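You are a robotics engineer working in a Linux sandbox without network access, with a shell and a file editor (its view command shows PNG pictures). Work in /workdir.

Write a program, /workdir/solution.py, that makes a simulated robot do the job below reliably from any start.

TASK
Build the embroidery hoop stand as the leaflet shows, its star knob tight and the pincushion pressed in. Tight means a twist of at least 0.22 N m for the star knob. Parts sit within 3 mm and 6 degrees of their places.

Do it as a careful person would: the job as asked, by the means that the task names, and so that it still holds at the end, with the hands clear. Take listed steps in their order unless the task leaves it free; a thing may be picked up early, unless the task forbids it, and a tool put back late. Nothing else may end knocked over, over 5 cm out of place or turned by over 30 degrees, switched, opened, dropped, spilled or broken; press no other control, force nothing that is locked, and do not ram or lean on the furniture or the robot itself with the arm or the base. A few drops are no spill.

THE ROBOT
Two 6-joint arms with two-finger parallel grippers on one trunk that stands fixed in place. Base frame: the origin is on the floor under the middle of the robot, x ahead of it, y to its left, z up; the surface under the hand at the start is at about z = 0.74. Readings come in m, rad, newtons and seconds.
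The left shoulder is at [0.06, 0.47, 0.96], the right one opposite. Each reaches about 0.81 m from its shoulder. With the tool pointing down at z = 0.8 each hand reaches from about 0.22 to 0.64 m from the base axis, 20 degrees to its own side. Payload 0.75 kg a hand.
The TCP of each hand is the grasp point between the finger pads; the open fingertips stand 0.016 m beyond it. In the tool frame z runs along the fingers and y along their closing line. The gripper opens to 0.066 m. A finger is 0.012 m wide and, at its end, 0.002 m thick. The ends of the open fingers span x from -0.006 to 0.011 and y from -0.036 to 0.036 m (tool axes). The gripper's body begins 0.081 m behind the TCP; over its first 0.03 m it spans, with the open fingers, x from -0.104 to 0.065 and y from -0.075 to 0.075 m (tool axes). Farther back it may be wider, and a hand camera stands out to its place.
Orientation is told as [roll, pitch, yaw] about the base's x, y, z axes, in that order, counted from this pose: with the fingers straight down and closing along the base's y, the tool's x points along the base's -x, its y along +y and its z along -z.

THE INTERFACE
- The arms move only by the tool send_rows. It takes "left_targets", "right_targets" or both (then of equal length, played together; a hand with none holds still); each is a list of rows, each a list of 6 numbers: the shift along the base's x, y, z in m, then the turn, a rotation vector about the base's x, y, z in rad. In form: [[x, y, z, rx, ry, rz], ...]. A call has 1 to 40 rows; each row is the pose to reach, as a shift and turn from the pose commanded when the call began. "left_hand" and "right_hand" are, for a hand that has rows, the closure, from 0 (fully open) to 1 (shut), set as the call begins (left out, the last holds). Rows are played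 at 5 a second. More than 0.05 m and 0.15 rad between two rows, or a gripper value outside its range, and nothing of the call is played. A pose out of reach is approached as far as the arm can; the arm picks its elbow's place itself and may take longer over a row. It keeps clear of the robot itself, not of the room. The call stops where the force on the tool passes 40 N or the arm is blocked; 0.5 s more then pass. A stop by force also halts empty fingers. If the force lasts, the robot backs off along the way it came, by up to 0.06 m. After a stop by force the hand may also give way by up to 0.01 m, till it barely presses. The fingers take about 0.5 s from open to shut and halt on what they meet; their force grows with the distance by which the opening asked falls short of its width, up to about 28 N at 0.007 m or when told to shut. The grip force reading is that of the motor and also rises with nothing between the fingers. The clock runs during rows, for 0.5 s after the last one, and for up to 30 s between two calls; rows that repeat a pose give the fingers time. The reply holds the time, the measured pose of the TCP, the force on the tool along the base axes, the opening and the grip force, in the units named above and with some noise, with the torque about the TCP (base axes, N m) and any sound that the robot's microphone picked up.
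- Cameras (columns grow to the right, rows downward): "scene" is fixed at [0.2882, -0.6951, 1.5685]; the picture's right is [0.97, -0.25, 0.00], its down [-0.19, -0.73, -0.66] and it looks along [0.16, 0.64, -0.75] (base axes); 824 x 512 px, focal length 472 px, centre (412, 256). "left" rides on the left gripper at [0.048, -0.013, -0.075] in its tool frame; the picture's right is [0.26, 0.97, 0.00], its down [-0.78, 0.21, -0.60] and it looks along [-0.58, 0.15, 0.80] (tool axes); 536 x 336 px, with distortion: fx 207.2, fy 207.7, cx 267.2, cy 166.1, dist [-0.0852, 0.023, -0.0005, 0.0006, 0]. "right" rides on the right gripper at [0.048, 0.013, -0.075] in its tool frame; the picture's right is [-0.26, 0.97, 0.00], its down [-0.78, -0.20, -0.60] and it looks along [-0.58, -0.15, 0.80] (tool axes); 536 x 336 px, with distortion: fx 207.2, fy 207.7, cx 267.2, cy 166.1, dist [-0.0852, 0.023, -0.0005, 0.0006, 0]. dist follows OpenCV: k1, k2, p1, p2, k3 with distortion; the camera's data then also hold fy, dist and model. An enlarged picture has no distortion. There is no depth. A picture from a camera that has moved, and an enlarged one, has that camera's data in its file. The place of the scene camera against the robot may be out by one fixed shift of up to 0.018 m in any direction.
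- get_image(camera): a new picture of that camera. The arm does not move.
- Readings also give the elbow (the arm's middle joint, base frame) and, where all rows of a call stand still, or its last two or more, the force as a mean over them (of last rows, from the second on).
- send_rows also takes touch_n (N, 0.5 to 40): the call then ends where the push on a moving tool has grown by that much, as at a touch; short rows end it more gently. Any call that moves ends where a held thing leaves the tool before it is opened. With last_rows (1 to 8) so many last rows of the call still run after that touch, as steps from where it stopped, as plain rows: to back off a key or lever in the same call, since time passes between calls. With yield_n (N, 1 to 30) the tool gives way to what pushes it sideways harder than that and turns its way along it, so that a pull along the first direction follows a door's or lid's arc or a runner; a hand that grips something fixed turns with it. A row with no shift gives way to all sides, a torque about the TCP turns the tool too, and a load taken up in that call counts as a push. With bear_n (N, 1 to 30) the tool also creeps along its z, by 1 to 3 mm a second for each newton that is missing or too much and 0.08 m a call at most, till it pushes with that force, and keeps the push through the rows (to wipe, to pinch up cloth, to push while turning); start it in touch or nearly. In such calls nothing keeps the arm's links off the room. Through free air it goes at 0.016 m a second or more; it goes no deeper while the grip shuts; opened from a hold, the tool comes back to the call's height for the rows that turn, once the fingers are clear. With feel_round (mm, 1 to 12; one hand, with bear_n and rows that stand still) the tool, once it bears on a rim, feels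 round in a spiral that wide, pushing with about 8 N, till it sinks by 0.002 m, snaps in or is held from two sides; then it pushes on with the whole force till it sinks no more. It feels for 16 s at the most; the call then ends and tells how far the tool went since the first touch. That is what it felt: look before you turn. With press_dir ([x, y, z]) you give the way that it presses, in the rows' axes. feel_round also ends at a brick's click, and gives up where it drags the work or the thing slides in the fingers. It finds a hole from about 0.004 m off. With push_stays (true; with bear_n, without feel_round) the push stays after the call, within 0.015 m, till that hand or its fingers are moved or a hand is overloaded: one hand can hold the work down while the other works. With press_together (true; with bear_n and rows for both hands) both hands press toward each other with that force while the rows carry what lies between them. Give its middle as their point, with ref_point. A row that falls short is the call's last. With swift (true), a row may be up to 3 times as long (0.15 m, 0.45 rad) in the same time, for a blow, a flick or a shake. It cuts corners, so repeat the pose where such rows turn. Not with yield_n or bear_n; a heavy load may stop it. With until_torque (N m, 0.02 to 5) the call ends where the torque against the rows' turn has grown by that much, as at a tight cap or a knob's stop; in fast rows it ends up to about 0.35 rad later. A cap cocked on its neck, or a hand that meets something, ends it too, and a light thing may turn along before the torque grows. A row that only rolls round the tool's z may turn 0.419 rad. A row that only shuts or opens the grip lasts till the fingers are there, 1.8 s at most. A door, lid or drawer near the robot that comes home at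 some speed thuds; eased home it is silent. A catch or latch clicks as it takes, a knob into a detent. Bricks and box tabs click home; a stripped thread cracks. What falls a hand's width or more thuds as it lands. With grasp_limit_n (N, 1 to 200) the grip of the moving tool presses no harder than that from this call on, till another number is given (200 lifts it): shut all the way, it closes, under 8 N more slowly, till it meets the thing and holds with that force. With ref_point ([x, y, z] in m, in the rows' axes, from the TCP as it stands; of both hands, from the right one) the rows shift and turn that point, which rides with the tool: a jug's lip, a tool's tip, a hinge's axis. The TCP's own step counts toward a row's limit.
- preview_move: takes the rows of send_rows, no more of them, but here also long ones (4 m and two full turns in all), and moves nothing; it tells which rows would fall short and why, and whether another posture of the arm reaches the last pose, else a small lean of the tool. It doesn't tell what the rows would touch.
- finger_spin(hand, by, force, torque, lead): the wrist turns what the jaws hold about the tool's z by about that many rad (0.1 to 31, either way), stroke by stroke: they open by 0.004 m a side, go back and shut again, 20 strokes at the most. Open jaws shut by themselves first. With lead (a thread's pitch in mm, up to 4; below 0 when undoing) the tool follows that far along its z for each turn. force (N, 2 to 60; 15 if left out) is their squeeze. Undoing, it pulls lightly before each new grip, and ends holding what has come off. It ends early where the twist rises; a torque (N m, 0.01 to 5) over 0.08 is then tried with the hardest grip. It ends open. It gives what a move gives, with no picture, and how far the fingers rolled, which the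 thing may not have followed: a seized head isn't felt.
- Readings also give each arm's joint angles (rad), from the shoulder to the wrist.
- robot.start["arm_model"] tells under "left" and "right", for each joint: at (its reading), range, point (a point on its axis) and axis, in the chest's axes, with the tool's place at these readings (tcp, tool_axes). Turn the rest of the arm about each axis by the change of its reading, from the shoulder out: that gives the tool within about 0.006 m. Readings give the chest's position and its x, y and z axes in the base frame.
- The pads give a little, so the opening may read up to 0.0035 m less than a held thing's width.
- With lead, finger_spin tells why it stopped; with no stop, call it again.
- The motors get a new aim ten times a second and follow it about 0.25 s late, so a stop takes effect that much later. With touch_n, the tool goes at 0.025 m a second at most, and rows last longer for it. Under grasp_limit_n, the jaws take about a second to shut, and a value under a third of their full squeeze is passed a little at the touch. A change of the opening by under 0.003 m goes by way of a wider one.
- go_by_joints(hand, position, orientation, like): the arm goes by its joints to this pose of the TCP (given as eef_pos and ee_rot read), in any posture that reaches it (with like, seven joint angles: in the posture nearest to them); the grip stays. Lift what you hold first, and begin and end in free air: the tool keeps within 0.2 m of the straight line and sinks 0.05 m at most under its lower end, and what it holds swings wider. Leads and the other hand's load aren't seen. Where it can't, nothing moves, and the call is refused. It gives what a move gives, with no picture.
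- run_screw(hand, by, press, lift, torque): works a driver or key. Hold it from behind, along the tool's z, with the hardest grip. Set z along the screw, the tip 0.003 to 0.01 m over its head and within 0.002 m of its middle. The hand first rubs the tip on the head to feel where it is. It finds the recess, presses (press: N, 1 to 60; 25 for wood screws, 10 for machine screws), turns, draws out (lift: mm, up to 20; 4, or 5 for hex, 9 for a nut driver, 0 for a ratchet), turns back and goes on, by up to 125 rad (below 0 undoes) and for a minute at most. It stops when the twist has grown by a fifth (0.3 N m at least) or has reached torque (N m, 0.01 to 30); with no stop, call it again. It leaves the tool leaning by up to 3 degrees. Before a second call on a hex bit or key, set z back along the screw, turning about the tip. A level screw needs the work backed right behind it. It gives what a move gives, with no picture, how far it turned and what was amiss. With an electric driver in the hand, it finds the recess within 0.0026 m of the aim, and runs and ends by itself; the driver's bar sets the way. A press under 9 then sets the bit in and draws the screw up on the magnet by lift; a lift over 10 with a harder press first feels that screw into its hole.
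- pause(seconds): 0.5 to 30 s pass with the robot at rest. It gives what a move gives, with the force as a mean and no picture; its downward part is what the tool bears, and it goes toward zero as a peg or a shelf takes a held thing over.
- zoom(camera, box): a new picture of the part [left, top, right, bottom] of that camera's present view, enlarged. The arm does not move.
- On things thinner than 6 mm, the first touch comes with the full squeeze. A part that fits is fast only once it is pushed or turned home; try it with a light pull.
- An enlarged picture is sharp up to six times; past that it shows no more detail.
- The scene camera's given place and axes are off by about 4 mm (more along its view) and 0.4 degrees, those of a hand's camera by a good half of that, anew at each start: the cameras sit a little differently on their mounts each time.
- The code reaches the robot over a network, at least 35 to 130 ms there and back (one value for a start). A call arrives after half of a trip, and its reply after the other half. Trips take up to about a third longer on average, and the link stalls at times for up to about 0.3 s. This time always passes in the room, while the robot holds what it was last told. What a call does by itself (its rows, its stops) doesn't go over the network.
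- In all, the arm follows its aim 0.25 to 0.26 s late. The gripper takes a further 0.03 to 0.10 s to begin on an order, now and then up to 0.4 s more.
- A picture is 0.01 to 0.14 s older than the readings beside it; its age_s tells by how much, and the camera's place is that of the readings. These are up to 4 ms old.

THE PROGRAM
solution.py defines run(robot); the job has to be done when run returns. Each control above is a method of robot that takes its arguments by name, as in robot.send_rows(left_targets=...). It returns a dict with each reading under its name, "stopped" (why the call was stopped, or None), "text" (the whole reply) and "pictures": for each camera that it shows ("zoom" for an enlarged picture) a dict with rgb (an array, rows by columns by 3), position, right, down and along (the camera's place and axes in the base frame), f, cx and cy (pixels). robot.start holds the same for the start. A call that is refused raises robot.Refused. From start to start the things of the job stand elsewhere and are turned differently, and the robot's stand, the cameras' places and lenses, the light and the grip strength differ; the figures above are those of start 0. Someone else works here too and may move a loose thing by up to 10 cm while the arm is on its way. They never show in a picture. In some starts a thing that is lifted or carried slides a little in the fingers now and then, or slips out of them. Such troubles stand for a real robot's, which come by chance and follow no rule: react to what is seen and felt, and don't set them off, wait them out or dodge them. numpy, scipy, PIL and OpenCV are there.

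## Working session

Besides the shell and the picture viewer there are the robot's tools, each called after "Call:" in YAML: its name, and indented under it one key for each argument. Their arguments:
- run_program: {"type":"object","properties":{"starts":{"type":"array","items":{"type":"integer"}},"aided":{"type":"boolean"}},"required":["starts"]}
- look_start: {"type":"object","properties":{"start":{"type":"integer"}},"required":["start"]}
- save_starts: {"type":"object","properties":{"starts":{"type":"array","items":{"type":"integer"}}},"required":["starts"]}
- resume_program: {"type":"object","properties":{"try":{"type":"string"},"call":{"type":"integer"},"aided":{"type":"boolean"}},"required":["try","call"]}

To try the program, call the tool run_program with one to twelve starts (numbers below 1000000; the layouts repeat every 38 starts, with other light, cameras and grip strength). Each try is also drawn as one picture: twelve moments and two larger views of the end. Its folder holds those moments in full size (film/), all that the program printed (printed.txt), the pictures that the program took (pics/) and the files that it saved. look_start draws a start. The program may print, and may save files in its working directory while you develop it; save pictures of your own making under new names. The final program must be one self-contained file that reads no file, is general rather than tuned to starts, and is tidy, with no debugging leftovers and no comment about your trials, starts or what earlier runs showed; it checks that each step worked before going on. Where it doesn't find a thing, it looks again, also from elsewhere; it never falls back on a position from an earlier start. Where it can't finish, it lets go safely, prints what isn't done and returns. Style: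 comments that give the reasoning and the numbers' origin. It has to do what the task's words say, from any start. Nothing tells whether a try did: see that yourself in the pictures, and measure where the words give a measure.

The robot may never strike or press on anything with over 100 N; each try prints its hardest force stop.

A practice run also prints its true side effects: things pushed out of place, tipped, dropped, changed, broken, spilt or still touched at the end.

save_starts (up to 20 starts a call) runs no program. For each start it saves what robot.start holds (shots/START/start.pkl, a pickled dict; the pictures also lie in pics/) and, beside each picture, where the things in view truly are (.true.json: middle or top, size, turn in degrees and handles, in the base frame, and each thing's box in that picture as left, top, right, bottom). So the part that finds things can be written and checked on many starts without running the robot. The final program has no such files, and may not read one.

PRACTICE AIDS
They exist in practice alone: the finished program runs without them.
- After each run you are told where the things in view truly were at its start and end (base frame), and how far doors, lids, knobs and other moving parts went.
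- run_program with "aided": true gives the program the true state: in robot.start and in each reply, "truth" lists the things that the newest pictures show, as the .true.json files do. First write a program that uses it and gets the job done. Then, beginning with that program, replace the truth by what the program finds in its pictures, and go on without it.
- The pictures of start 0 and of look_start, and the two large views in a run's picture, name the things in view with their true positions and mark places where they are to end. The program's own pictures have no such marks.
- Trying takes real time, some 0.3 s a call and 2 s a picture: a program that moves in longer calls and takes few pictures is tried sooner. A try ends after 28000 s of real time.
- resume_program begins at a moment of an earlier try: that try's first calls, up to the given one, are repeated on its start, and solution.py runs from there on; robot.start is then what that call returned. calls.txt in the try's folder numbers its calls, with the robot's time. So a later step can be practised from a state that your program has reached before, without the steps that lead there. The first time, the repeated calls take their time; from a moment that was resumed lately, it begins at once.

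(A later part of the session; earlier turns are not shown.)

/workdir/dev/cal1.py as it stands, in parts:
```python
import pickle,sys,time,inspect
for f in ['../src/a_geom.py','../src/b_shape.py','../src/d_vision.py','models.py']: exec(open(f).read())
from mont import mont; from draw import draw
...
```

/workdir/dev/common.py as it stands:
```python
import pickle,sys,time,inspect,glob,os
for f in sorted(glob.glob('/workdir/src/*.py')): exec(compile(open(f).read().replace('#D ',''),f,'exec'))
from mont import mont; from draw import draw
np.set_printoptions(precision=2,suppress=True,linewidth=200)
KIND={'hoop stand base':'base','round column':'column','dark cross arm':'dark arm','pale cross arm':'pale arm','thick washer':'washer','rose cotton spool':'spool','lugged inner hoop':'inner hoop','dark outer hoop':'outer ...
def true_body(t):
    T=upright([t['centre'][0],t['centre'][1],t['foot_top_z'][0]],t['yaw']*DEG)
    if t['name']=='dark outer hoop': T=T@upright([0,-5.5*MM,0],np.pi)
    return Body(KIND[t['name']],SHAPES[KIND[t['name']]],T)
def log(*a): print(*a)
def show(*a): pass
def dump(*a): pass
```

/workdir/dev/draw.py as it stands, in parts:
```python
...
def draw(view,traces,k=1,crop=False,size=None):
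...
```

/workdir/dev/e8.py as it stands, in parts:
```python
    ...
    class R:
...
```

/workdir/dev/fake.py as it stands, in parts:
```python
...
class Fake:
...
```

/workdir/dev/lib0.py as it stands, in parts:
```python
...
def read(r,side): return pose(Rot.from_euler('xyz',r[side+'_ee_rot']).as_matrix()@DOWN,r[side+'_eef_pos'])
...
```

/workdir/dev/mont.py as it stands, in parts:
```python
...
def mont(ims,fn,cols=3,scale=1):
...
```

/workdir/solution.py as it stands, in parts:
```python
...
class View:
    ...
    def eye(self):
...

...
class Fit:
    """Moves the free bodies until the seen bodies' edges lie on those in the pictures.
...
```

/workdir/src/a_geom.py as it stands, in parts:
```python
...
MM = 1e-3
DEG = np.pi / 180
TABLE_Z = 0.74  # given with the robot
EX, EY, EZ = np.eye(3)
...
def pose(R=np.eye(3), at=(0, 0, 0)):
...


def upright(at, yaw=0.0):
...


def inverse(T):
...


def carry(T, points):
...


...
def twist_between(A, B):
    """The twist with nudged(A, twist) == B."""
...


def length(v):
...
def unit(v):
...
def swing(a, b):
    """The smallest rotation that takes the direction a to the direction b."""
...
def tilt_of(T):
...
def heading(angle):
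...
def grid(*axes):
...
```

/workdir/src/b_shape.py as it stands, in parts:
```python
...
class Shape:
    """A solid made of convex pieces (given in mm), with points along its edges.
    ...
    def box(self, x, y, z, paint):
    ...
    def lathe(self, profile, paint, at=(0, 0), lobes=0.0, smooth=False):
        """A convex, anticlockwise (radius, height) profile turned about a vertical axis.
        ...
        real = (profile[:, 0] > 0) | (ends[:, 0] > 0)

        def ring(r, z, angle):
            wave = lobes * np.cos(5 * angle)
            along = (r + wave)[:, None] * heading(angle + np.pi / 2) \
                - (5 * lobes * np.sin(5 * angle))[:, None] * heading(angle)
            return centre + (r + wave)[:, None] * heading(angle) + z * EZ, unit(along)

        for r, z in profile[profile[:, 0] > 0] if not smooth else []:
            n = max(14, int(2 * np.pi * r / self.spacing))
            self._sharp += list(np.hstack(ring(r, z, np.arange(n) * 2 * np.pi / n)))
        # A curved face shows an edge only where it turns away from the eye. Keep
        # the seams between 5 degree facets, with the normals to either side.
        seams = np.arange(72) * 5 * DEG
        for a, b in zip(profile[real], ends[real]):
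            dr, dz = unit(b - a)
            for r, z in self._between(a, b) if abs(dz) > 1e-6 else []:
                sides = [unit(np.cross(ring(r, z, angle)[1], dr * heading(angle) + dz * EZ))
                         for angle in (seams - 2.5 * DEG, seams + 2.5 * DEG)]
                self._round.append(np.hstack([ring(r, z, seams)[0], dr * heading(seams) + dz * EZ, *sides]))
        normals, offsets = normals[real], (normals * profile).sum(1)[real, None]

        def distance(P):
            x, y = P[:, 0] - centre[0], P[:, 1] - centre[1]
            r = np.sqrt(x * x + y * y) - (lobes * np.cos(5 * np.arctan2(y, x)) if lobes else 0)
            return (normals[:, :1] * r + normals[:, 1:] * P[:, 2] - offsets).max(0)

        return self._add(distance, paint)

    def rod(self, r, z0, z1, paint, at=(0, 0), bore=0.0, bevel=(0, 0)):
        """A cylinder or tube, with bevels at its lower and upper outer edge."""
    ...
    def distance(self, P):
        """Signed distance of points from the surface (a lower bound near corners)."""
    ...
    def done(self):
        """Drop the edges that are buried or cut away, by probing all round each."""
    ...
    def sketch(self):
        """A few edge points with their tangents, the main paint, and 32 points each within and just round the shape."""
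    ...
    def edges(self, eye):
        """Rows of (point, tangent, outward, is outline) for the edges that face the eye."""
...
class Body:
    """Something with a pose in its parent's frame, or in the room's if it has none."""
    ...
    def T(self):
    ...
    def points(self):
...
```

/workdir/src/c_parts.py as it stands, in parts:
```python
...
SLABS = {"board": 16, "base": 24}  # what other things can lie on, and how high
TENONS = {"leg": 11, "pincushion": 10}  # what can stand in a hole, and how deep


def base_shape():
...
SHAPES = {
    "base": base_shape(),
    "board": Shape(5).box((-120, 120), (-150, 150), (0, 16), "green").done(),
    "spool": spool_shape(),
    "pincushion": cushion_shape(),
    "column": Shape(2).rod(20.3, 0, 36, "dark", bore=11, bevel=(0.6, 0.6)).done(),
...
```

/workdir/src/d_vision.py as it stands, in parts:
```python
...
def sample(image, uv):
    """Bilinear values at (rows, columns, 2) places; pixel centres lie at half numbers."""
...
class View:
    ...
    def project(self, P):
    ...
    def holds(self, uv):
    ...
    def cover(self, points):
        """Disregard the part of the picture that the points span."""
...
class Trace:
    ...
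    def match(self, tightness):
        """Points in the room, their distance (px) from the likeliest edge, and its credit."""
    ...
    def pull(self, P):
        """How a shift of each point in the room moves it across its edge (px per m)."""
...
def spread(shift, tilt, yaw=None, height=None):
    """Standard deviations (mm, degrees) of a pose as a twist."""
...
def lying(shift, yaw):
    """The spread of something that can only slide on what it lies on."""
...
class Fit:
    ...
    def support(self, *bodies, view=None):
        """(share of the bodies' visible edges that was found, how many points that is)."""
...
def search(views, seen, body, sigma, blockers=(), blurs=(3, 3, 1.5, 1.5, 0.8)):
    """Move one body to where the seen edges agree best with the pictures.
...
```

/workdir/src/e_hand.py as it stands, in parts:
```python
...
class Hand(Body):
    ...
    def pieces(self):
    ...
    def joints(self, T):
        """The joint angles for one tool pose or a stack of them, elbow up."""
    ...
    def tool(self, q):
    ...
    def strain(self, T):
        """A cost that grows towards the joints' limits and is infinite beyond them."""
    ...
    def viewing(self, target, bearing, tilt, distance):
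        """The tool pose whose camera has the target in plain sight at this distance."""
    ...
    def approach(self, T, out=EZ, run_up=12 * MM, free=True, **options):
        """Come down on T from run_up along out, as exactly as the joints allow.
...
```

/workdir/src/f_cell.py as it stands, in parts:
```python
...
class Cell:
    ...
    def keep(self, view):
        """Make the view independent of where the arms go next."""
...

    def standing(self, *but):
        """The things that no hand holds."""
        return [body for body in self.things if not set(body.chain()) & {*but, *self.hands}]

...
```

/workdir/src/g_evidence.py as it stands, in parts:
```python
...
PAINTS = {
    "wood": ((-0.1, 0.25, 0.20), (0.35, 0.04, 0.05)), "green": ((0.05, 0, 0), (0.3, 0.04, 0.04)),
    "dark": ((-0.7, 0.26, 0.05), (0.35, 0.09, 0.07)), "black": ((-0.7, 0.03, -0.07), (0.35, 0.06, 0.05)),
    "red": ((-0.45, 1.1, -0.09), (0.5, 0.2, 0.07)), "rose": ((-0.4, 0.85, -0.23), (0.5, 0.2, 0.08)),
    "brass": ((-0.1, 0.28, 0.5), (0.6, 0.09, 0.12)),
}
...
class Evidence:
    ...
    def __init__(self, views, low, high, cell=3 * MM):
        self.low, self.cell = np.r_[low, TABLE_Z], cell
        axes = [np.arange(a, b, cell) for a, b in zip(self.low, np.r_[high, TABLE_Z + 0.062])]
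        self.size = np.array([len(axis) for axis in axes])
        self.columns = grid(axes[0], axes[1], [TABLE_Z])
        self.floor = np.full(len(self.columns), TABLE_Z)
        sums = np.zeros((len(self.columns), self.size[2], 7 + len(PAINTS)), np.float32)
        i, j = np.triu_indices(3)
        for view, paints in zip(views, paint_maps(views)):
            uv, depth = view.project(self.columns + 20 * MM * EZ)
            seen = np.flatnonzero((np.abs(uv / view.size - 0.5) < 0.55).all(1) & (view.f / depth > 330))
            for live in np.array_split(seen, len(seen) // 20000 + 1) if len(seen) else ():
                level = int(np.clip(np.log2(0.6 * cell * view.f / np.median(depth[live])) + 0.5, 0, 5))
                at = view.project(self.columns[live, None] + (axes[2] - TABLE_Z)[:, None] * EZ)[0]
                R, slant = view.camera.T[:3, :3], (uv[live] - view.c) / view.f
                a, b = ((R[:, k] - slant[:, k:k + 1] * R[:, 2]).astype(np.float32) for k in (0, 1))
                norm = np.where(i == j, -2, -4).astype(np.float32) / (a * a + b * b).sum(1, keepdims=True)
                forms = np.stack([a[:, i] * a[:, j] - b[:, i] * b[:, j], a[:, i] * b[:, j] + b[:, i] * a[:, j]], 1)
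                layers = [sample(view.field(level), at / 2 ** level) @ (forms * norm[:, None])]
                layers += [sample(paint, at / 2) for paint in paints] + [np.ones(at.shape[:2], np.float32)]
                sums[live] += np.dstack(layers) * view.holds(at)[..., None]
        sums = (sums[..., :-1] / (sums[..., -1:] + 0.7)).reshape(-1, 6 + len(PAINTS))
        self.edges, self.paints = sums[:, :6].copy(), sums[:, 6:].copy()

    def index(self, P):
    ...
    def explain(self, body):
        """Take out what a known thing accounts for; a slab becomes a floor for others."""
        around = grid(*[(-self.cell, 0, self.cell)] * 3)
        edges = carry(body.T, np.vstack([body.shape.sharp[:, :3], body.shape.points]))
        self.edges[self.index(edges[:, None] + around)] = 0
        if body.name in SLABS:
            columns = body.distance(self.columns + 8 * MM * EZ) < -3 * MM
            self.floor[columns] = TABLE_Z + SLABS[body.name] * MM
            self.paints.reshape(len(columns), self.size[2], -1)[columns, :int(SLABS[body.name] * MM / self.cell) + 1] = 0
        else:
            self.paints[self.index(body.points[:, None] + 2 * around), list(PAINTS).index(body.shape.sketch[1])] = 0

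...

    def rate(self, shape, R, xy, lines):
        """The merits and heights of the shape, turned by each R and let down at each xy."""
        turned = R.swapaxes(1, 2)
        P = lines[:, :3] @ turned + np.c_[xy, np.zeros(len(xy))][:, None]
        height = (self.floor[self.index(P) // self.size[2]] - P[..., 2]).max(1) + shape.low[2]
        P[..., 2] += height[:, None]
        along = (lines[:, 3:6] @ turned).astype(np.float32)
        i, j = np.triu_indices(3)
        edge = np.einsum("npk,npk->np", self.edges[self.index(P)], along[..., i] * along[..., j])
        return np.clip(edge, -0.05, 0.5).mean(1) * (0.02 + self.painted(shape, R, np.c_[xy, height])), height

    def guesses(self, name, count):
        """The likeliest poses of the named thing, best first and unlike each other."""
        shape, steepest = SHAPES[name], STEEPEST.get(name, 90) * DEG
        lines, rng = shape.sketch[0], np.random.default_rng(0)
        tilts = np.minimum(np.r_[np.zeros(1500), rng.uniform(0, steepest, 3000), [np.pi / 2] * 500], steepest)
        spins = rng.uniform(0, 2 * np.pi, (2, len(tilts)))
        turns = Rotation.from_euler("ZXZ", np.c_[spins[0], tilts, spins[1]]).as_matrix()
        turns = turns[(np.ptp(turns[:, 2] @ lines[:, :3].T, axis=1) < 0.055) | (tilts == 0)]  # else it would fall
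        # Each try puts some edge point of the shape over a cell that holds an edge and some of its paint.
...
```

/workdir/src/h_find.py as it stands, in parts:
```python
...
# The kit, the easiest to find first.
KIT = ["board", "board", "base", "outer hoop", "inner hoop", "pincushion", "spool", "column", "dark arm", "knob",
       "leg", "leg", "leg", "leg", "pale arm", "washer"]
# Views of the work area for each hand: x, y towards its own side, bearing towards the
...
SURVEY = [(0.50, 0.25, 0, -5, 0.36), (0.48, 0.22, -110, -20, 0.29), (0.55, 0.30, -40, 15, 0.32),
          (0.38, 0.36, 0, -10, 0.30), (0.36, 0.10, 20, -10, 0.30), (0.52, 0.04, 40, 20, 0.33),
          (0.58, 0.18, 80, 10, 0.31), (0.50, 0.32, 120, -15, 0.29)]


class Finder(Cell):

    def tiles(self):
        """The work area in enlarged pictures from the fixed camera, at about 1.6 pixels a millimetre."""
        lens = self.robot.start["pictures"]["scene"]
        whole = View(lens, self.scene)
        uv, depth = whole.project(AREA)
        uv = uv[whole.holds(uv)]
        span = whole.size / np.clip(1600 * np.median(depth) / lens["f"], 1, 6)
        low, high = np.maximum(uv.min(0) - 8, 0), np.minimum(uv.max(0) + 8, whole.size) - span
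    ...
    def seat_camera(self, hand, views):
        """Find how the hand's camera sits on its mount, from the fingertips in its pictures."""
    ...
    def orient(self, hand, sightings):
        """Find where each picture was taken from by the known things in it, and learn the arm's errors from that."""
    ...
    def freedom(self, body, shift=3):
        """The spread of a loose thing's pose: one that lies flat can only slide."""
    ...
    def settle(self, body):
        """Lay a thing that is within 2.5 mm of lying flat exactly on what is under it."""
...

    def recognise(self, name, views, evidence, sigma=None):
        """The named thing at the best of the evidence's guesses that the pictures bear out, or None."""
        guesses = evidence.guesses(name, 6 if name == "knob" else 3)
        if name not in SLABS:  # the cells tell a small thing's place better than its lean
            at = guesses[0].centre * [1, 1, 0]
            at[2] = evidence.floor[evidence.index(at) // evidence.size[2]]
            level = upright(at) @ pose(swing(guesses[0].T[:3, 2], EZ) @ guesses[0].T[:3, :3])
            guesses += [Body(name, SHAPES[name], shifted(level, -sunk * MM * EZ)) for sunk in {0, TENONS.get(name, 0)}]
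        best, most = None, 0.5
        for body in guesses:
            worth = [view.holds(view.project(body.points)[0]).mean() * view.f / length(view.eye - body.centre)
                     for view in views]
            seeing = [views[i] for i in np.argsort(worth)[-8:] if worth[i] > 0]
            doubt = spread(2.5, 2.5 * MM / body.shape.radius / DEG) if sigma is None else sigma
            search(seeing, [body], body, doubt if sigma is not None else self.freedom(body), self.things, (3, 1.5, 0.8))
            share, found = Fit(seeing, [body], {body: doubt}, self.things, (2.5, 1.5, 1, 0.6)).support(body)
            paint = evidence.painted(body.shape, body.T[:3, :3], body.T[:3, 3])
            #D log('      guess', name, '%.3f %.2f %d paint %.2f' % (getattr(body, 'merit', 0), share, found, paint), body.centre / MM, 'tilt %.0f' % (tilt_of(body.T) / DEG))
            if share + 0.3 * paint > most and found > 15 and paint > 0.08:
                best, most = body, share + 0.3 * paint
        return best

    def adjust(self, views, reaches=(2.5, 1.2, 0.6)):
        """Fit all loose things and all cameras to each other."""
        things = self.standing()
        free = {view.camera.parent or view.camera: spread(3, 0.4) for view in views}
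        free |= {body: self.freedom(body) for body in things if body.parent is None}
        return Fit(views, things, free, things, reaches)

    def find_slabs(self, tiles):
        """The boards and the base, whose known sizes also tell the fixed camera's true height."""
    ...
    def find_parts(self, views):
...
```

```bash
cd /workdir
python - <<'E'
p='dev/common.py'; s=open(p).read()
s=s.replace("def log(*a): print(*a)","def log(*a):\n    if '-v' in sys.argv: print(*a)")
open(p,'w').write(s)
p='dev/fake.py'; s=open(p).read()
s=s.replace("def log(*a): print(*a)\n","")
open(p,'w').write(s)
p='src/g_evidence.py'; s=open(p).read()
a=s.index('        if body.name in SLABS:'); b=s.index('    def rate(')
s=s[:a]+'''        paint = self.paints[:, list(PAINTS).index(body.shape.sketch[1])]
        if body.name in SLABS:
            within = -body.distance(self.columns + 8 * MM * EZ)
            self.floor[within > 3 * MM] = TABLE_Z + SLABS[body.name] * MM
            paint[np.repeat(within > -5 * MM, self.size[2])] *= 0.3 if body.name == "base" else 0
        else:
            paint[self.index(body.points[:, None] + around)] = 0

    def painted(self, shape, R, at):
        """How much of the shape's paint there is within it, and how much round it, at each pose."""
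        _, paint, spots = shape.sketch
        likeness = self.paints[self.index(spots @ R.swapaxes(-1, -2) + at[..., None, :]), list(PAINTS).index(paint)]
        return likeness[..., :32].mean(-1), likeness[..., 32:].mean(-1)

    def edged(self, P, along):
        i, j = np.triu_indices(3)
        along = along.astype(np.float32)
        return np.einsum("npk,npk->np", self.edges[self.index(P)], along[..., i] * along[..., j]).clip(-0.05, 0.5).mean(1)

    def spin(self, body):
        """Turn a nearly round thing about its axis until its lugs, lobes or clamp are where they are seen."""
        lines = body.shape.sharp
        poses = np.array([body.T @ upright(0, angle) for angle in np.arange(0, 360, 2) * DEG])
        turned = poses[:, :3, :3].swapaxes(1, 2)
        P = lines[:, :3] @ turned + poses[:, None, :3, 3]
        merit = self.edged(P, lines[:, 3:6] @ turned)
        if body.name == "outer hoop":
            clamp = length(lines[:, :2]) > 86 * MM
            merit += 0.3 * self.paints[self.index(P[:, clamp]), list(PAINTS).index("brass")].mean(1)
        body.local = poses[merit.argmax()]

'''+s[b:]
a=s.index('        along = (lines[:, 3:6] @ turned)'); b=s.index('    def guesses(')
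s=s[:a]+'''        within, around = self.painted(shape, R, np.c_[xy, height])
        return self.edged(P, lines[:, 3:6] @ turned) * (0.03 + np.maximum(within - 0.6 * around, 0)), height

'''+s[b:]
open(p,'w').write(s)

p='src/h_find.py'; s=open(p).read()
a=s.index('    def recognise('); b=s.index('    def adjust(')
s=s[:a]+'''    def examine(self, body, views, evidence, sigma=None):
        """Fit a guess to the eight best views. Gives its merit, from its edges and its paint."""
        worth = [view.holds(view.project(body.points)[0]).mean() * view.f / length(view.eye - body.centre)
                 for view in views]
        views = [views[i] for i in np.argsort(worth)[-8:] if worth[i] > 0]
        doubt = spread(2.5, 2.5 * MM / body.shape.radius / DEG) if sigma is None else sigma
        search(views, [body], body, self.freedom(body) if sigma is None else sigma, self.things, (4, 2.5, 1.5, 0.8))
        if body.name in ("inner hoop", "outer hoop", "knob"):
            Fit(views, [body], {body: doubt}, self.things, (2.5, 1.5))
            evidence.spin(body)
        share, found = Fit(views, [body], {body: doubt}, self.things, (2.5, 1.5, 1, 0.6)).support(body)
        paint = evidence.painted(body.shape, body.T[:3, :3], body.T[:3, 3])[0]
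        #D log('      guess', body.name, '%.3f %.2f %d paint %.2f' % (getattr(body, 'merit', 0), share, found, paint), body.centre / MM, 'tilt %.0f' % (tilt_of(body.T) / DEG))
        return share * found / (found + 10) * min(paint / 0.2, 1) + 0.2 * paint

    def recognise(self, name, views, evidence, sigma=None):
        """The named thing at the best of the evidence's guesses, if the pictures bear it out."""
        guesses = evidence.guesses(name, 6 if name == "knob" else 3)
        if name not in SLABS:  # the cells tell a small thing's place better than its lean
            at = guesses[0].centre * [1, 1, 0]
            at[2] = evidence.floor[evidence.index(at) // evidence.size[2]]
            guesses.append(Body(name, SHAPES[name], pose(swing(guesses[0].T[:3, 2], EZ) @ guesses[0].T[:3, :3], at)))
        homes = [board.T @ pose(at=np.array([k * x, k * y, SLABS["board"] - TENONS[name]]) * MM)
                 for board in self.all("board") for k in (1, -1) for x, y in HOMES.get(name, ())]
        guesses += [Body(name, SHAPES[name], T) for T in homes
                    if evidence.painted(SHAPES[name], T[:3, :3], T[:3, 3])[0] > 0.15
                    and all(length(T[:3, 3] - body.T[:3, 3]) > 10 * MM for body in self.things)]
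        for body in guesses:
            body.merit = self.examine(body, views, evidence, sigma)
        best = max(guesses, key=lambda body: body.merit)
        return best if best.merit > DOUBTFUL else None

'''+s[b:]
s=s.replace('''class Finder(Cell):
''','''# A guess's merit: chance agreement stays under the first, a thing in plain view gets over the second.
DOUBTFUL, SURE = 0.42, 0.64


class Finder(Cell):
''').replace("(0.50, 0.32, 120, -15, 0.29)]\n\n\n","(0.50, 0.32, 120, -15, 0.29)]\n")
open(p,'w').write(s)
p='src/c_parts.py'; s=open(p).read()
s=s.replace('''and how deep
''','''and how deep
HOMES = {"leg": [(x, -60) for x in (-90, -30, 30, 90)], "pincushion": [(0, 55)]}  # those holes, in one of the boards
''')
open(p,'w').write(s)
p='src/f_cell.py'; s=open(p).read()
s=s.replace('''    def standing(self, *but):
''','''    def all(self, name):
        return [body for body in self.things if body.name == name]

    def standing(self, *but):
''')
open(p,'w').write(s)
E
cd dev && cat > det.py <<'E'
from fake import *
def near(b,r): return min([t for t in r.truth if KIND[t['name']]==b.name],key=lambda t:length((b.centre-r.m-t['centre'])[:2]))
def detect(s):
    r=Fake(s); c=Finder(r); tiles,hv=r.views(c); tiles=[c.keep(v) for v in tiles]
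    c.find_slabs(tiles); views=list(tiles)
    for h in c.hands:
        c.seat_camera(h,[v for v,_ in hv[h]]); views+=c.orient(h,[(v,h.joints(T)) for v,T in hv[h]])
    c.adjust(views); c.find_parts(views); c.adjust(views)
    for b in c.things: c.settle(b)
    return r,c,views,c.adjust(views)
if __name__=='__main__':
  for s in [int(a) for a in sys.argv[1:] if a!='-v']:
    r,c,views,F=detect(s); r.m=0; r.m=(c.things[0].centre-near(c.things[0],r)['centre'])*[1,1,0]
    A=np.array([b.centre for b in c.things]); B=np.array([near(b,r)['centre'] for b in c.things]); a,b=A@[1,1j,0],B@[1,1j,0]
    rot=(b[0]-b[1])/(a[0]-a[1]); e=(a-a[:2].mean())*rot/abs(rot)-(b-b[:2].mean()); E=np.c_[e.real,e.imag,(A-B)[:,2]*[x.name!='board' for x in c.things]]
    print('START',s,len(c.things),'views',sum(v.camera is not c.scene for v in views),'scale %.4f'%abs(rot),'; '.join('%s %.2f'%(b.name,b.merit)+' %s tilt %.0f/%d'%((e/MM).round(),tilt_of(b.T)/DEG,near(b,r)['tilt']) for b,e in zip(c.things,E) if b.merit<SURE or length(e)>3*MM or abs(tilt_of(b.T)/DEG-near(b,r)['tilt'])>2))
E
cat > t2.py <<'E'
from det import *
ims=[]
for s in (6,10):
    r,c,views,F=detect(s)
    for n in ('pincushion','spool','leg'):
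        b=c.all(n)[0]; t=max([t for t in F.traces if t.body is b and t.view.camera is c.scene],key=lambda t:t.share.sum()); ims.append(draw(t.view,[t],3,True,330))
    leg=c.all('leg')[0]; bd=min(c.all('board'),key=lambda b:length(b.centre-leg.centre))
    if carry(inverse(bd.T),leg.centre)[1]>0: bd.local=bd.T@upright(0,np.pi)
    G=grid(np.arange(-120,120,.5),np.arange(-150,-70,.5),[31])*MM; S=0
    for v in views:
        uv=v.project(carry(bd.T,G))[0]; S=S+np.c_[sample(v.image,uv.reshape(480,-1,2)).reshape(-1,3)[:,1],np.ones(len(G))]*v.holds(uv)[:,None]
    m=cv2.GaussianBlur((S[:,0]/(S[:,1]+.1)).reshape(480,-1),(0,0),3).ravel()
    for k in (1,-1): print(G[np.argmax(m*(G[:,0]*k>0))]/MM)
mont(ims,'a.png',3)
E
export OMP_NUM_THREADS=1; (python det.py 14 0 1 3 5 6 7 > /tmp/a.txt & (python det.py 9 10 11 12 17; python t2.py) > /tmp/b.txt; wait; cat /tmp/a.txt /tmp/b.txt | cut -c1-420 | head -40)
```

```text
START 14 14 views 13 scale 1.0004 board 0.57 [-0.  0.  0.] tilt 0/0; pincushion 0.69 [-1. -1.  6.] tilt 0/0; dark arm 0.59 [-0.  2. -3.] tilt 18/18; pale arm 0.77 [-0.  1.  1.] tilt 46/41; washer 0.56 [ 221. -576.    9.] tilt 54/0
START 0 16 views 16 scale 0.9955 spool 0.53 [-0. -1.  0.] tilt 0/0
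START 1 16 views 16 scale 0.9993 pincushion 0.76 [-0. -1.  4.] tilt 3/0; column 0.61 [-0.  0.  0.] tilt 0/0
START 3 16 views 16 scale 0.9956 column 0.48 [272. 475.   7.] tilt 114/29
START 5 16 views 16 scale 0.9948 knob 0.63 [-0. -1. -0.] tilt 0/0; leg 0.67 [ 0. -1. -5.] tilt 0/0; pale arm 0.54 [-0.  1. -0.] tilt 44/44
START 6 16 views 16 scale 1.0004 pincushion 0.84 [-0. -0.  4.] tilt 2/0; spool 0.64 [ 0. -0.  0.] tilt 0/0; column 0.44 [108. 238.  -8.] tilt 102/0
START 7 16 views 16 scale 1.0000 pincushion 0.87 [2. 3. 0.] tilt 0/0
START 9 16 views 16 scale 0.9989 pincushion 0.81 [-0. -0.  4.] tilt 0/0; spool 0.62 [ 1. -2.  0.] tilt 0/0; knob 0.57 [-2. -1. -1.] tilt 16/32
START 10 15 views 16 scale 1.0001 pincushion 0.70 [0. 5. 0.] tilt 0/0; spool 0.44 [-1.  2.  0.] tilt 0/0; column 0.46 [ 97. 437.  11.] tilt 94/0; leg 0.63 [-0.  1. -0.] tilt 0/0
START 11 16 views 16 scale 1.0004 base 0.79 [-2. -1.  2.] tilt 0/0; inner hoop 0.77 [-3. -1.  1.] tilt 0/0; pincushion 0.72 [-3. -1.  4.] tilt 3/0; dark arm 0.81 [-5. -1. -0.] tilt 0/0; leg 0.61 [ 0. -1. -0.] tilt 0/0; pale arm 0.76 [-4. -2.  0.] tilt 0/0
START 12 16 views 11 scale 1.0557 board 0.80 [ 1. 14. -0.] tilt 0/0; board 0.48 [ -1. -14.   0.] tilt 0/0; base 0.73 [-21.  19.   2.] tilt 0/0; outer hoop 0.89 [ 1. 19. -0.] tilt 0/0; inner hoop 0.80 [-44.  21.  -2.] tilt 0/0; pincushion 0.84 [ 2. 17. -0.] tilt 0/0; spool 0.76 [13.  9.  0.] tilt 0/0; column 0.70 [-9.  5. -0.] tilt 0/0; dark arm 0.63 [-33.   9.   0.] tilt 0/0; knob 0.51 [ 2. -0. -1.] tilt 56/90; leg 0
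START 17 16 views 16 scale 0.9959 base 0.67 [-9. 13.  2.] tilt 0/0; column 0.45 [  4. -11.   6.] tilt 36/0; knob 0.50 [-1. -4. -7.] tilt 0/54; leg 0.60 [-0. -1. -0.] tilt 0/0; leg 0.60 [ 0. -1. -0.] tilt 0/0
[ 119.5 -149.5   31. ]
[-120. -150.   31.]
[119.5 -99.   31. ]
[-118.5 -150.    31. ]
```

View /workdir/pics/a.png

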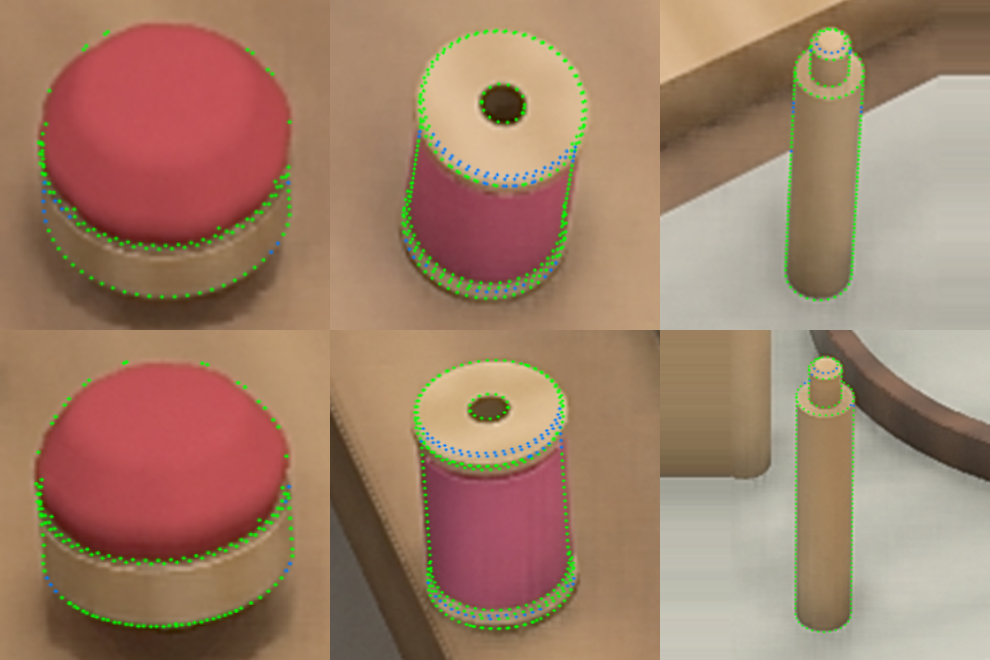

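```bash
cd /workdir && python - <<'E'
p='src/b_shape.py'; s=open(p).read()
s=s.replace('''        for r, z in profile[profile[:, 0] > 0] if not smooth else []:
            n = max(14, int(2 * np.pi * r / self.spacing))
            self._sharp += list(np.hstack(ring(r, z, np.arange(n) * 2 * np.pi / n)))
        # A curved face shows an edge only where it turns away from the eye. Keep
        # the seams between 5 degree facets, with the normals to either side.
''','''        # A curved face shows an edge only where it turns away from the eye. Keep
        # the seams between its facets, with the normals to either side.
        for k in np.flatnonzero(profile[:, 0] > 0):
            angles = np.linspace(0, 2 * np.pi, max(14, int(2 * np.pi * profile[k, 0] / self.spacing)), endpoint=False)
            if smooth:
                sides = [nr * heading(angles) + nz * EZ for nr, nz in normals[[k - 1, k]]]
                self._round.append(np.hstack([*ring(*profile[k], angles), *sides]))
            else:
                self._sharp += list(np.hstack(ring(*profile[k], angles)))
''')
open(p,'w').write(s)
p='src/g_evidence.py'; s=open(p).read()
s=s.replace('''        sums = (sums[..., :-1] / (sums[..., -1:] + 0.7)).reshape(-1, 6 + len(PAINTS))
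''','''        sums += np.r_[0.1 * (i == j), [0.05] * len(PAINTS), 0.5].astype(np.float32)  # an unseen cell may hold anything
        sums = (sums[..., :-1] / sums[..., -1:]).reshape(-1, 6 + len(PAINTS))
''')
open(p,'w').write(s)
p='src/h_find.py'; s=open(p).read()
s=s.replace('''"spool", "column", "dark arm", "knob",
       "leg"''','''"spool", "dark arm", "knob", "column",
       "leg"''').replace('6 if name == "knob" else 3','6 if name in (*SLABS, "knob") else 3')
open(p,'w').write(s)
E
cd dev && cat > cal7.py <<'E'
from fake import *
from scipy.spatial import cKDTree
def pincushion(z0=13,z1=26,r=20,rx=20.3,zc=30,top=43,z2=27):
    a0=np.arcsin((z1-zc)/(top-zc)); dome=[(0,z1)]+[(rx*np.cos(a),zc+(top-zc)*np.sin(a)) for a in np.linspace(a0,np.pi/2,11)[:-1]]+[(0,top)]
    return Shape(1.5).rod(6.3,0,z0,'wood',bevel=(1,0)).rod(r,z0,z1,'wood').lathe(dome,'red',smooth=True).done()
def spool(r=13,t=4,b=3.3,rt=12,g=1,top=40):
    return Shape(1.5).rod(r,0,t,'wood',bore=b).rod(10,t,top-t,'rose',bore=b).rod(rt,t+g,top-t-g,'rose',bore=b).rod(r,top-t,top,'wood',bore=b).done()
def column(r=20.3,b=11,h=36,v=.6): return Shape(2).rod(r,0,h,'dark',bore=b,bevel=(v,v)).done()
def washer(r=13.6,b=4.25,h=6,v=.6): return Shape(1.5).rod(r,0,h,'brass',bore=b,bevel=(v,v)).done()
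def board(x=120,y=150,h=16): return Shape(5).box((-x,x),(-y,y),(0,h),'green').done()
data=[]
for s in (1,6,7,9,10,11,5,3):
    r=Fake(s); c=Finder(r); tiles,hv=r.views(c); tiles=[c.keep(v) for v in tiles]
    c.things=[true_body(t) for t in r.truth if t['tilt']<1]; big=[b for b in c.things if b.name not in('pincushion','spool')]
    search(tiles,big,c.scene,spread(15,.3),(),(12,6,6,3,3,1.5)); Fit(tiles,big,{c.scene:spread(15,.5)},c.things)
    views=list(tiles)
    for h in c.hands: c.seat_camera(h,[v for v,_ in hv[h]]); views+=c.orient(h,[(v,h.joints(T)) for v,T in hv[h]])
    for v in views: v._fields=[]; v._slopes={}
    data.append((c,views))
for name in sys.argv[1:]:
  fn=globals()[name]; par={k:float(v.default) for k,v in inspect.signature(fn).parameters.items()}; p0=dict(par)
  for it in range(6):
    sh=fn(**par); K=list(par); H=np.eye(len(K))/2**2; g=np.array([p0[k]-par[k] for k in K])/2**2; trees=[]; sup=[]
    for k in K:
        s2=fn(**(par|{k:par[k]+1e-3})); A=np.vstack([s2.sharp[:,:3],s2.seams[:,:3]]); trees.append((A,cKDTree(A)))
    for c,views in data:
      for b in c.all(name):
        b.shape=sh; F=Fit(views,[b],{b:lying(1,1)},c.things,reaches=(3,2) if it<2 else (1.5,1) if it<4 else (1,.6)); sup.append(F.support(b)[0]); B=0
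        for t in F.traces:
            P,gap,cr=t.match(.5); w=t.share*cr/(6*(.16+(1e-4*t.scale)**2+(.075*t.reach)**2)); pull=t.pull(P); J=np.c_[pull,np.cross(P-b.T[:3,3],pull)]; D=[]
            for A,tree in trees:
                dd,ii=tree.query(t.edges[:,:3]); dl=(A[ii]-t.edges[:,:3])*(dd<2e-5)[:,None]; D.append((dl*(pull@b.T[:3,:3])).sum(1)/1e-3)
            D=np.array(D).T; B=B+J.T@(D*w[:,None]); H+=D.T@(D*w[:,None]); g+=D.T@(gap*w)
        if F.traces: H-=B.T@np.linalg.solve(F.information,B)
      for v in views: v._slopes={}
    for k,dl in zip(K,np.linalg.solve(H,g)): par[k]=max(par[k]+np.clip(dl,-1.5,1.5),.25)
  print(name,', '.join('%s=%.2f(%.2f)'%(k,par[k],s) for k,s in zip(K,np.sqrt(np.diag(np.linalg.inv(H))))),np.array(sup))
E
cat > t2.py <<'E'
from fake import *
r=Fake(6); c=Finder(r); tiles,hv=r.views(c)
G=grid(np.linspace(.24,.66,15),np.linspace(-.55,.5,36),[.755]); W=np.where(G[:,0]<.45,1.5,1)
V={}
for h in c.hands:
    v=hv[h][0][0]; V[h]=v
    for p in h.pieces[1:]: v.cover(p.points)
def ev(S,pr=False):
    cov=np.zeros(len(G)); pen=0; dirs=np.zeros((len(G),3))
    for h in c.hands:
        side=np.sign(h.shoulder[1]); last=None
        for x,y,b,t,far in S:
            T=h.viewing(np.array([x,side*y,TABLE_Z]),-side*b*DEG,t*DEG,far); h.local=T; q=h.joints(T)
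            pen+=min(h.strain(T),20)*.01+max(.925-T[2,3],0)*10+max(T[0,3]-.55,0)*10+max(abs(T[1,3])-.55,0)*10+(0 if last is None else .012*max(np.abs(q-last)[:3].max()*1.4,length(twist_between(h.tool(q),h.tool(last))[3:]))); last=q
            uv,d=V[h].project(G); w=V[h].holds(uv)*np.minimum(.3/length(G-V[h].eye),1)**1.5; cov+=w; dirs+=w[:,None]*unit(G-V[h].eye)
            if pr and side>0: print(q,T[:3,3])
    if pr: print(cov.reshape(15,36)[::-2,::-3].round(0).astype(int))
    return (W*(1-np.exp(-cov/3)+.5*np.tanh(3*(cov-length(dirs))))).mean()-pen
S=np.array(SURVEY); best=ev(S); print(best); rng=np.random.default_rng(0)
for it in range(2500):
    N=S.copy(); i=rng.integers(8); N[i]+=np.round(rng.normal(size=5)*[4,5,2,1.5,2])*[.01,.01,5,5,.01]; N[:,2]=np.clip(N[:,2],np.array(SURVEY)[:,2]-25,np.array(SURVEY)[:,2]+25); N[:,3]=N[:,3].clip(-30,30); N[[2,5],3]=N[[2,5],3].clip(15,30)
    e=ev(N)
    if e>best: S,best=N,e
print(ev(S,True)); print([tuple(round(float(v),2) for v in s) for s in S])
E
export OMP_NUM_THREADS=1; (python cal7.py pincushion spool column washer board 2>&1 | tail -8 > /tmp/a.txt & python t2.py 2>&1 | tail -22 > /tmp/b.txt; wait; cat /tmp/a.txt /tmp/b.txt | cut -c1-420)
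```

```text
pincushion z0=12.45(0.14), z1=25.28(0.17), r=19.53(0.07), rx=19.90(0.06), zc=28.38(0.32), top=44.22(0.26), z2=27.00(2.00) [0.76 0.77 0.75 0.76 0.76 0.75 0.81 0.74]
spool r=12.98(0.03), t=3.14(0.11), b=3.47(0.08), rt=12.40(0.04), g=2.10(0.14), top=40.11(0.09) [0.73 0.77 0.77 0.72 0.77 0.75 0.74 0.76]
column r=20.79(0.03), b=11.15(0.05), h=35.72(0.07), v=0.27(0.06) [0.8  0.82 0.79 0.84 0.81 0.76 0.83]
washer r=13.61(0.04), b=4.12(0.07), h=5.71(0.10), v=0.25(0.07) [0.81 0.81 0.8  0.81 0.79 0.82 0.81]
board x=119.96(0.02), y=149.94(0.02), h=15.73(0.03) [0.82 0.79 0.8  0.81 0.82 0.81 0.82 0.79 0.83 0.83 0.69 0.71 0.73 0.84 0.76 0.81]
0.4369178987650444
[-0.23  0.73  1.02 -0.32  1.8  -0.68] [0.46 0.31 0.96]
[-0.67  0.92  0.71 -0.22  1.37 -2.13] [0.48 0.08 0.93]
[-1.17  0.43  1.51  0.28  1.17 -1.54] [0.27 0.11 0.93]
[-1.06  0.1   1.87  0.15  1.06 -0.95] [0.25 0.2  0.95]
[-1.12  0.06  1.89  0.23  1.02 -0.96] [0.24 0.19 0.96]
[-0.76 -0.29  2.17 -0.01  1.    0.03] [0.24 0.3  0.97]
[-0.03  0.4   1.44  0.    1.3   1.72] [0.47 0.46 0.96]
[ 0.18  0.56  1.26 -0.08  1.35  1.94] [0.5  0.53 0.95]
[[4 3 2 2 3 4 4 3 2 3 3 4]
 [4 4 4 3 4 4 4 4 4 4 3 4]
 [4 5 5 5 5 5 5 5 5 5 5 4]
 [4 4 4 5 7 5 4 7 5 5 4 5]
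 [4 5 4 6 7 4 5 7 6 4 5 4]
 [5 4 4 7 6 6 5 6 7 6 4 5]
 [5 6 5 5 6 7 7 5 6 6 6 5]
 [4 4 5 4 5 6 6 5 4 5 4 4]]
1.4460831466875863
[(0.39, 0.27, -25.0, -30.0, 0.32), (0.49, 0.06, -85.0, -15.0, 0.28), (0.36, 0.12, -15.0, 15.0, 0.3), (0.32, 0.17, 10.0, 10.0, 0.31), (0.34, 0.15, 15.0, 15.0, 0.33), (0.31, 0.21, 45.0, 15.0, 0.34), (0.45, 0.42, 100.0, 0.0, 0.31), (0.48, 0.48, 100.0, 5.0, 0.3)]
```

```bash
cd /workdir && grep -n "watch pincushion" runs/013_start18/log.txt | cut -c1-100
```

```text
73:v17   watch pincushion off [-10.24   3.31  17.74   2.57   2.85  -0.  ] sup [0.67 0.6  0.48 0.51 0
85:v18   watch pincushion off [ 3.6  -3.75 12.33 -1.05 -0.44 -0.  ] sup [0.66 0.66 0.53 0.58 0.73 0.
96:v19   watch pincushion off [ 0.67 -2.28  6.62 -1.28  0.26 -0.  ] sup [0.54 0.68 0.43 0.58 0.64 0.
103:v20   watch pincushion off [ 0.79 -0.03 11.63  0.05 -0.3   0.  ] sup [0.58 0.68 0.47 0.56 0.64 0
113:v21   watch pincushion off [ 1.05 -0.92 10.54  0.04 -0.14  0.  ] sup [0.56 0.68 0.44 0.54 0.65 0
124:v22   watch pincushion off [ 0.3   1.63 10.83  1.13 -0.07 -0.  ] sup [0.6  0.66 0.47 0.55 0.65 0
133:v23   watch pincushion off [-0.29  0.34  7.56 -0.59 -0.1   0.  ] sup [0.56 0.68 0.43 0.6  0.64 0
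135:v24   watch pincushion off [ 0.55  0.38  3.65 -0.43 -0.28  0.  ] sup [0.51 0.69 0.43 0.62 0.64 0
137:v25   watch pincushion off [ 1.22  0.98  3.16  0.04 -0.4   0.  ] sup [0.54 0.68 0.39 0.59 0.64 0
138:v26   watch pincushion off [-0.14  0.37  1.99 -0.94  0.57 -0.  ] sup [0.6  0.62 0.46 0.68 0.66 0
```

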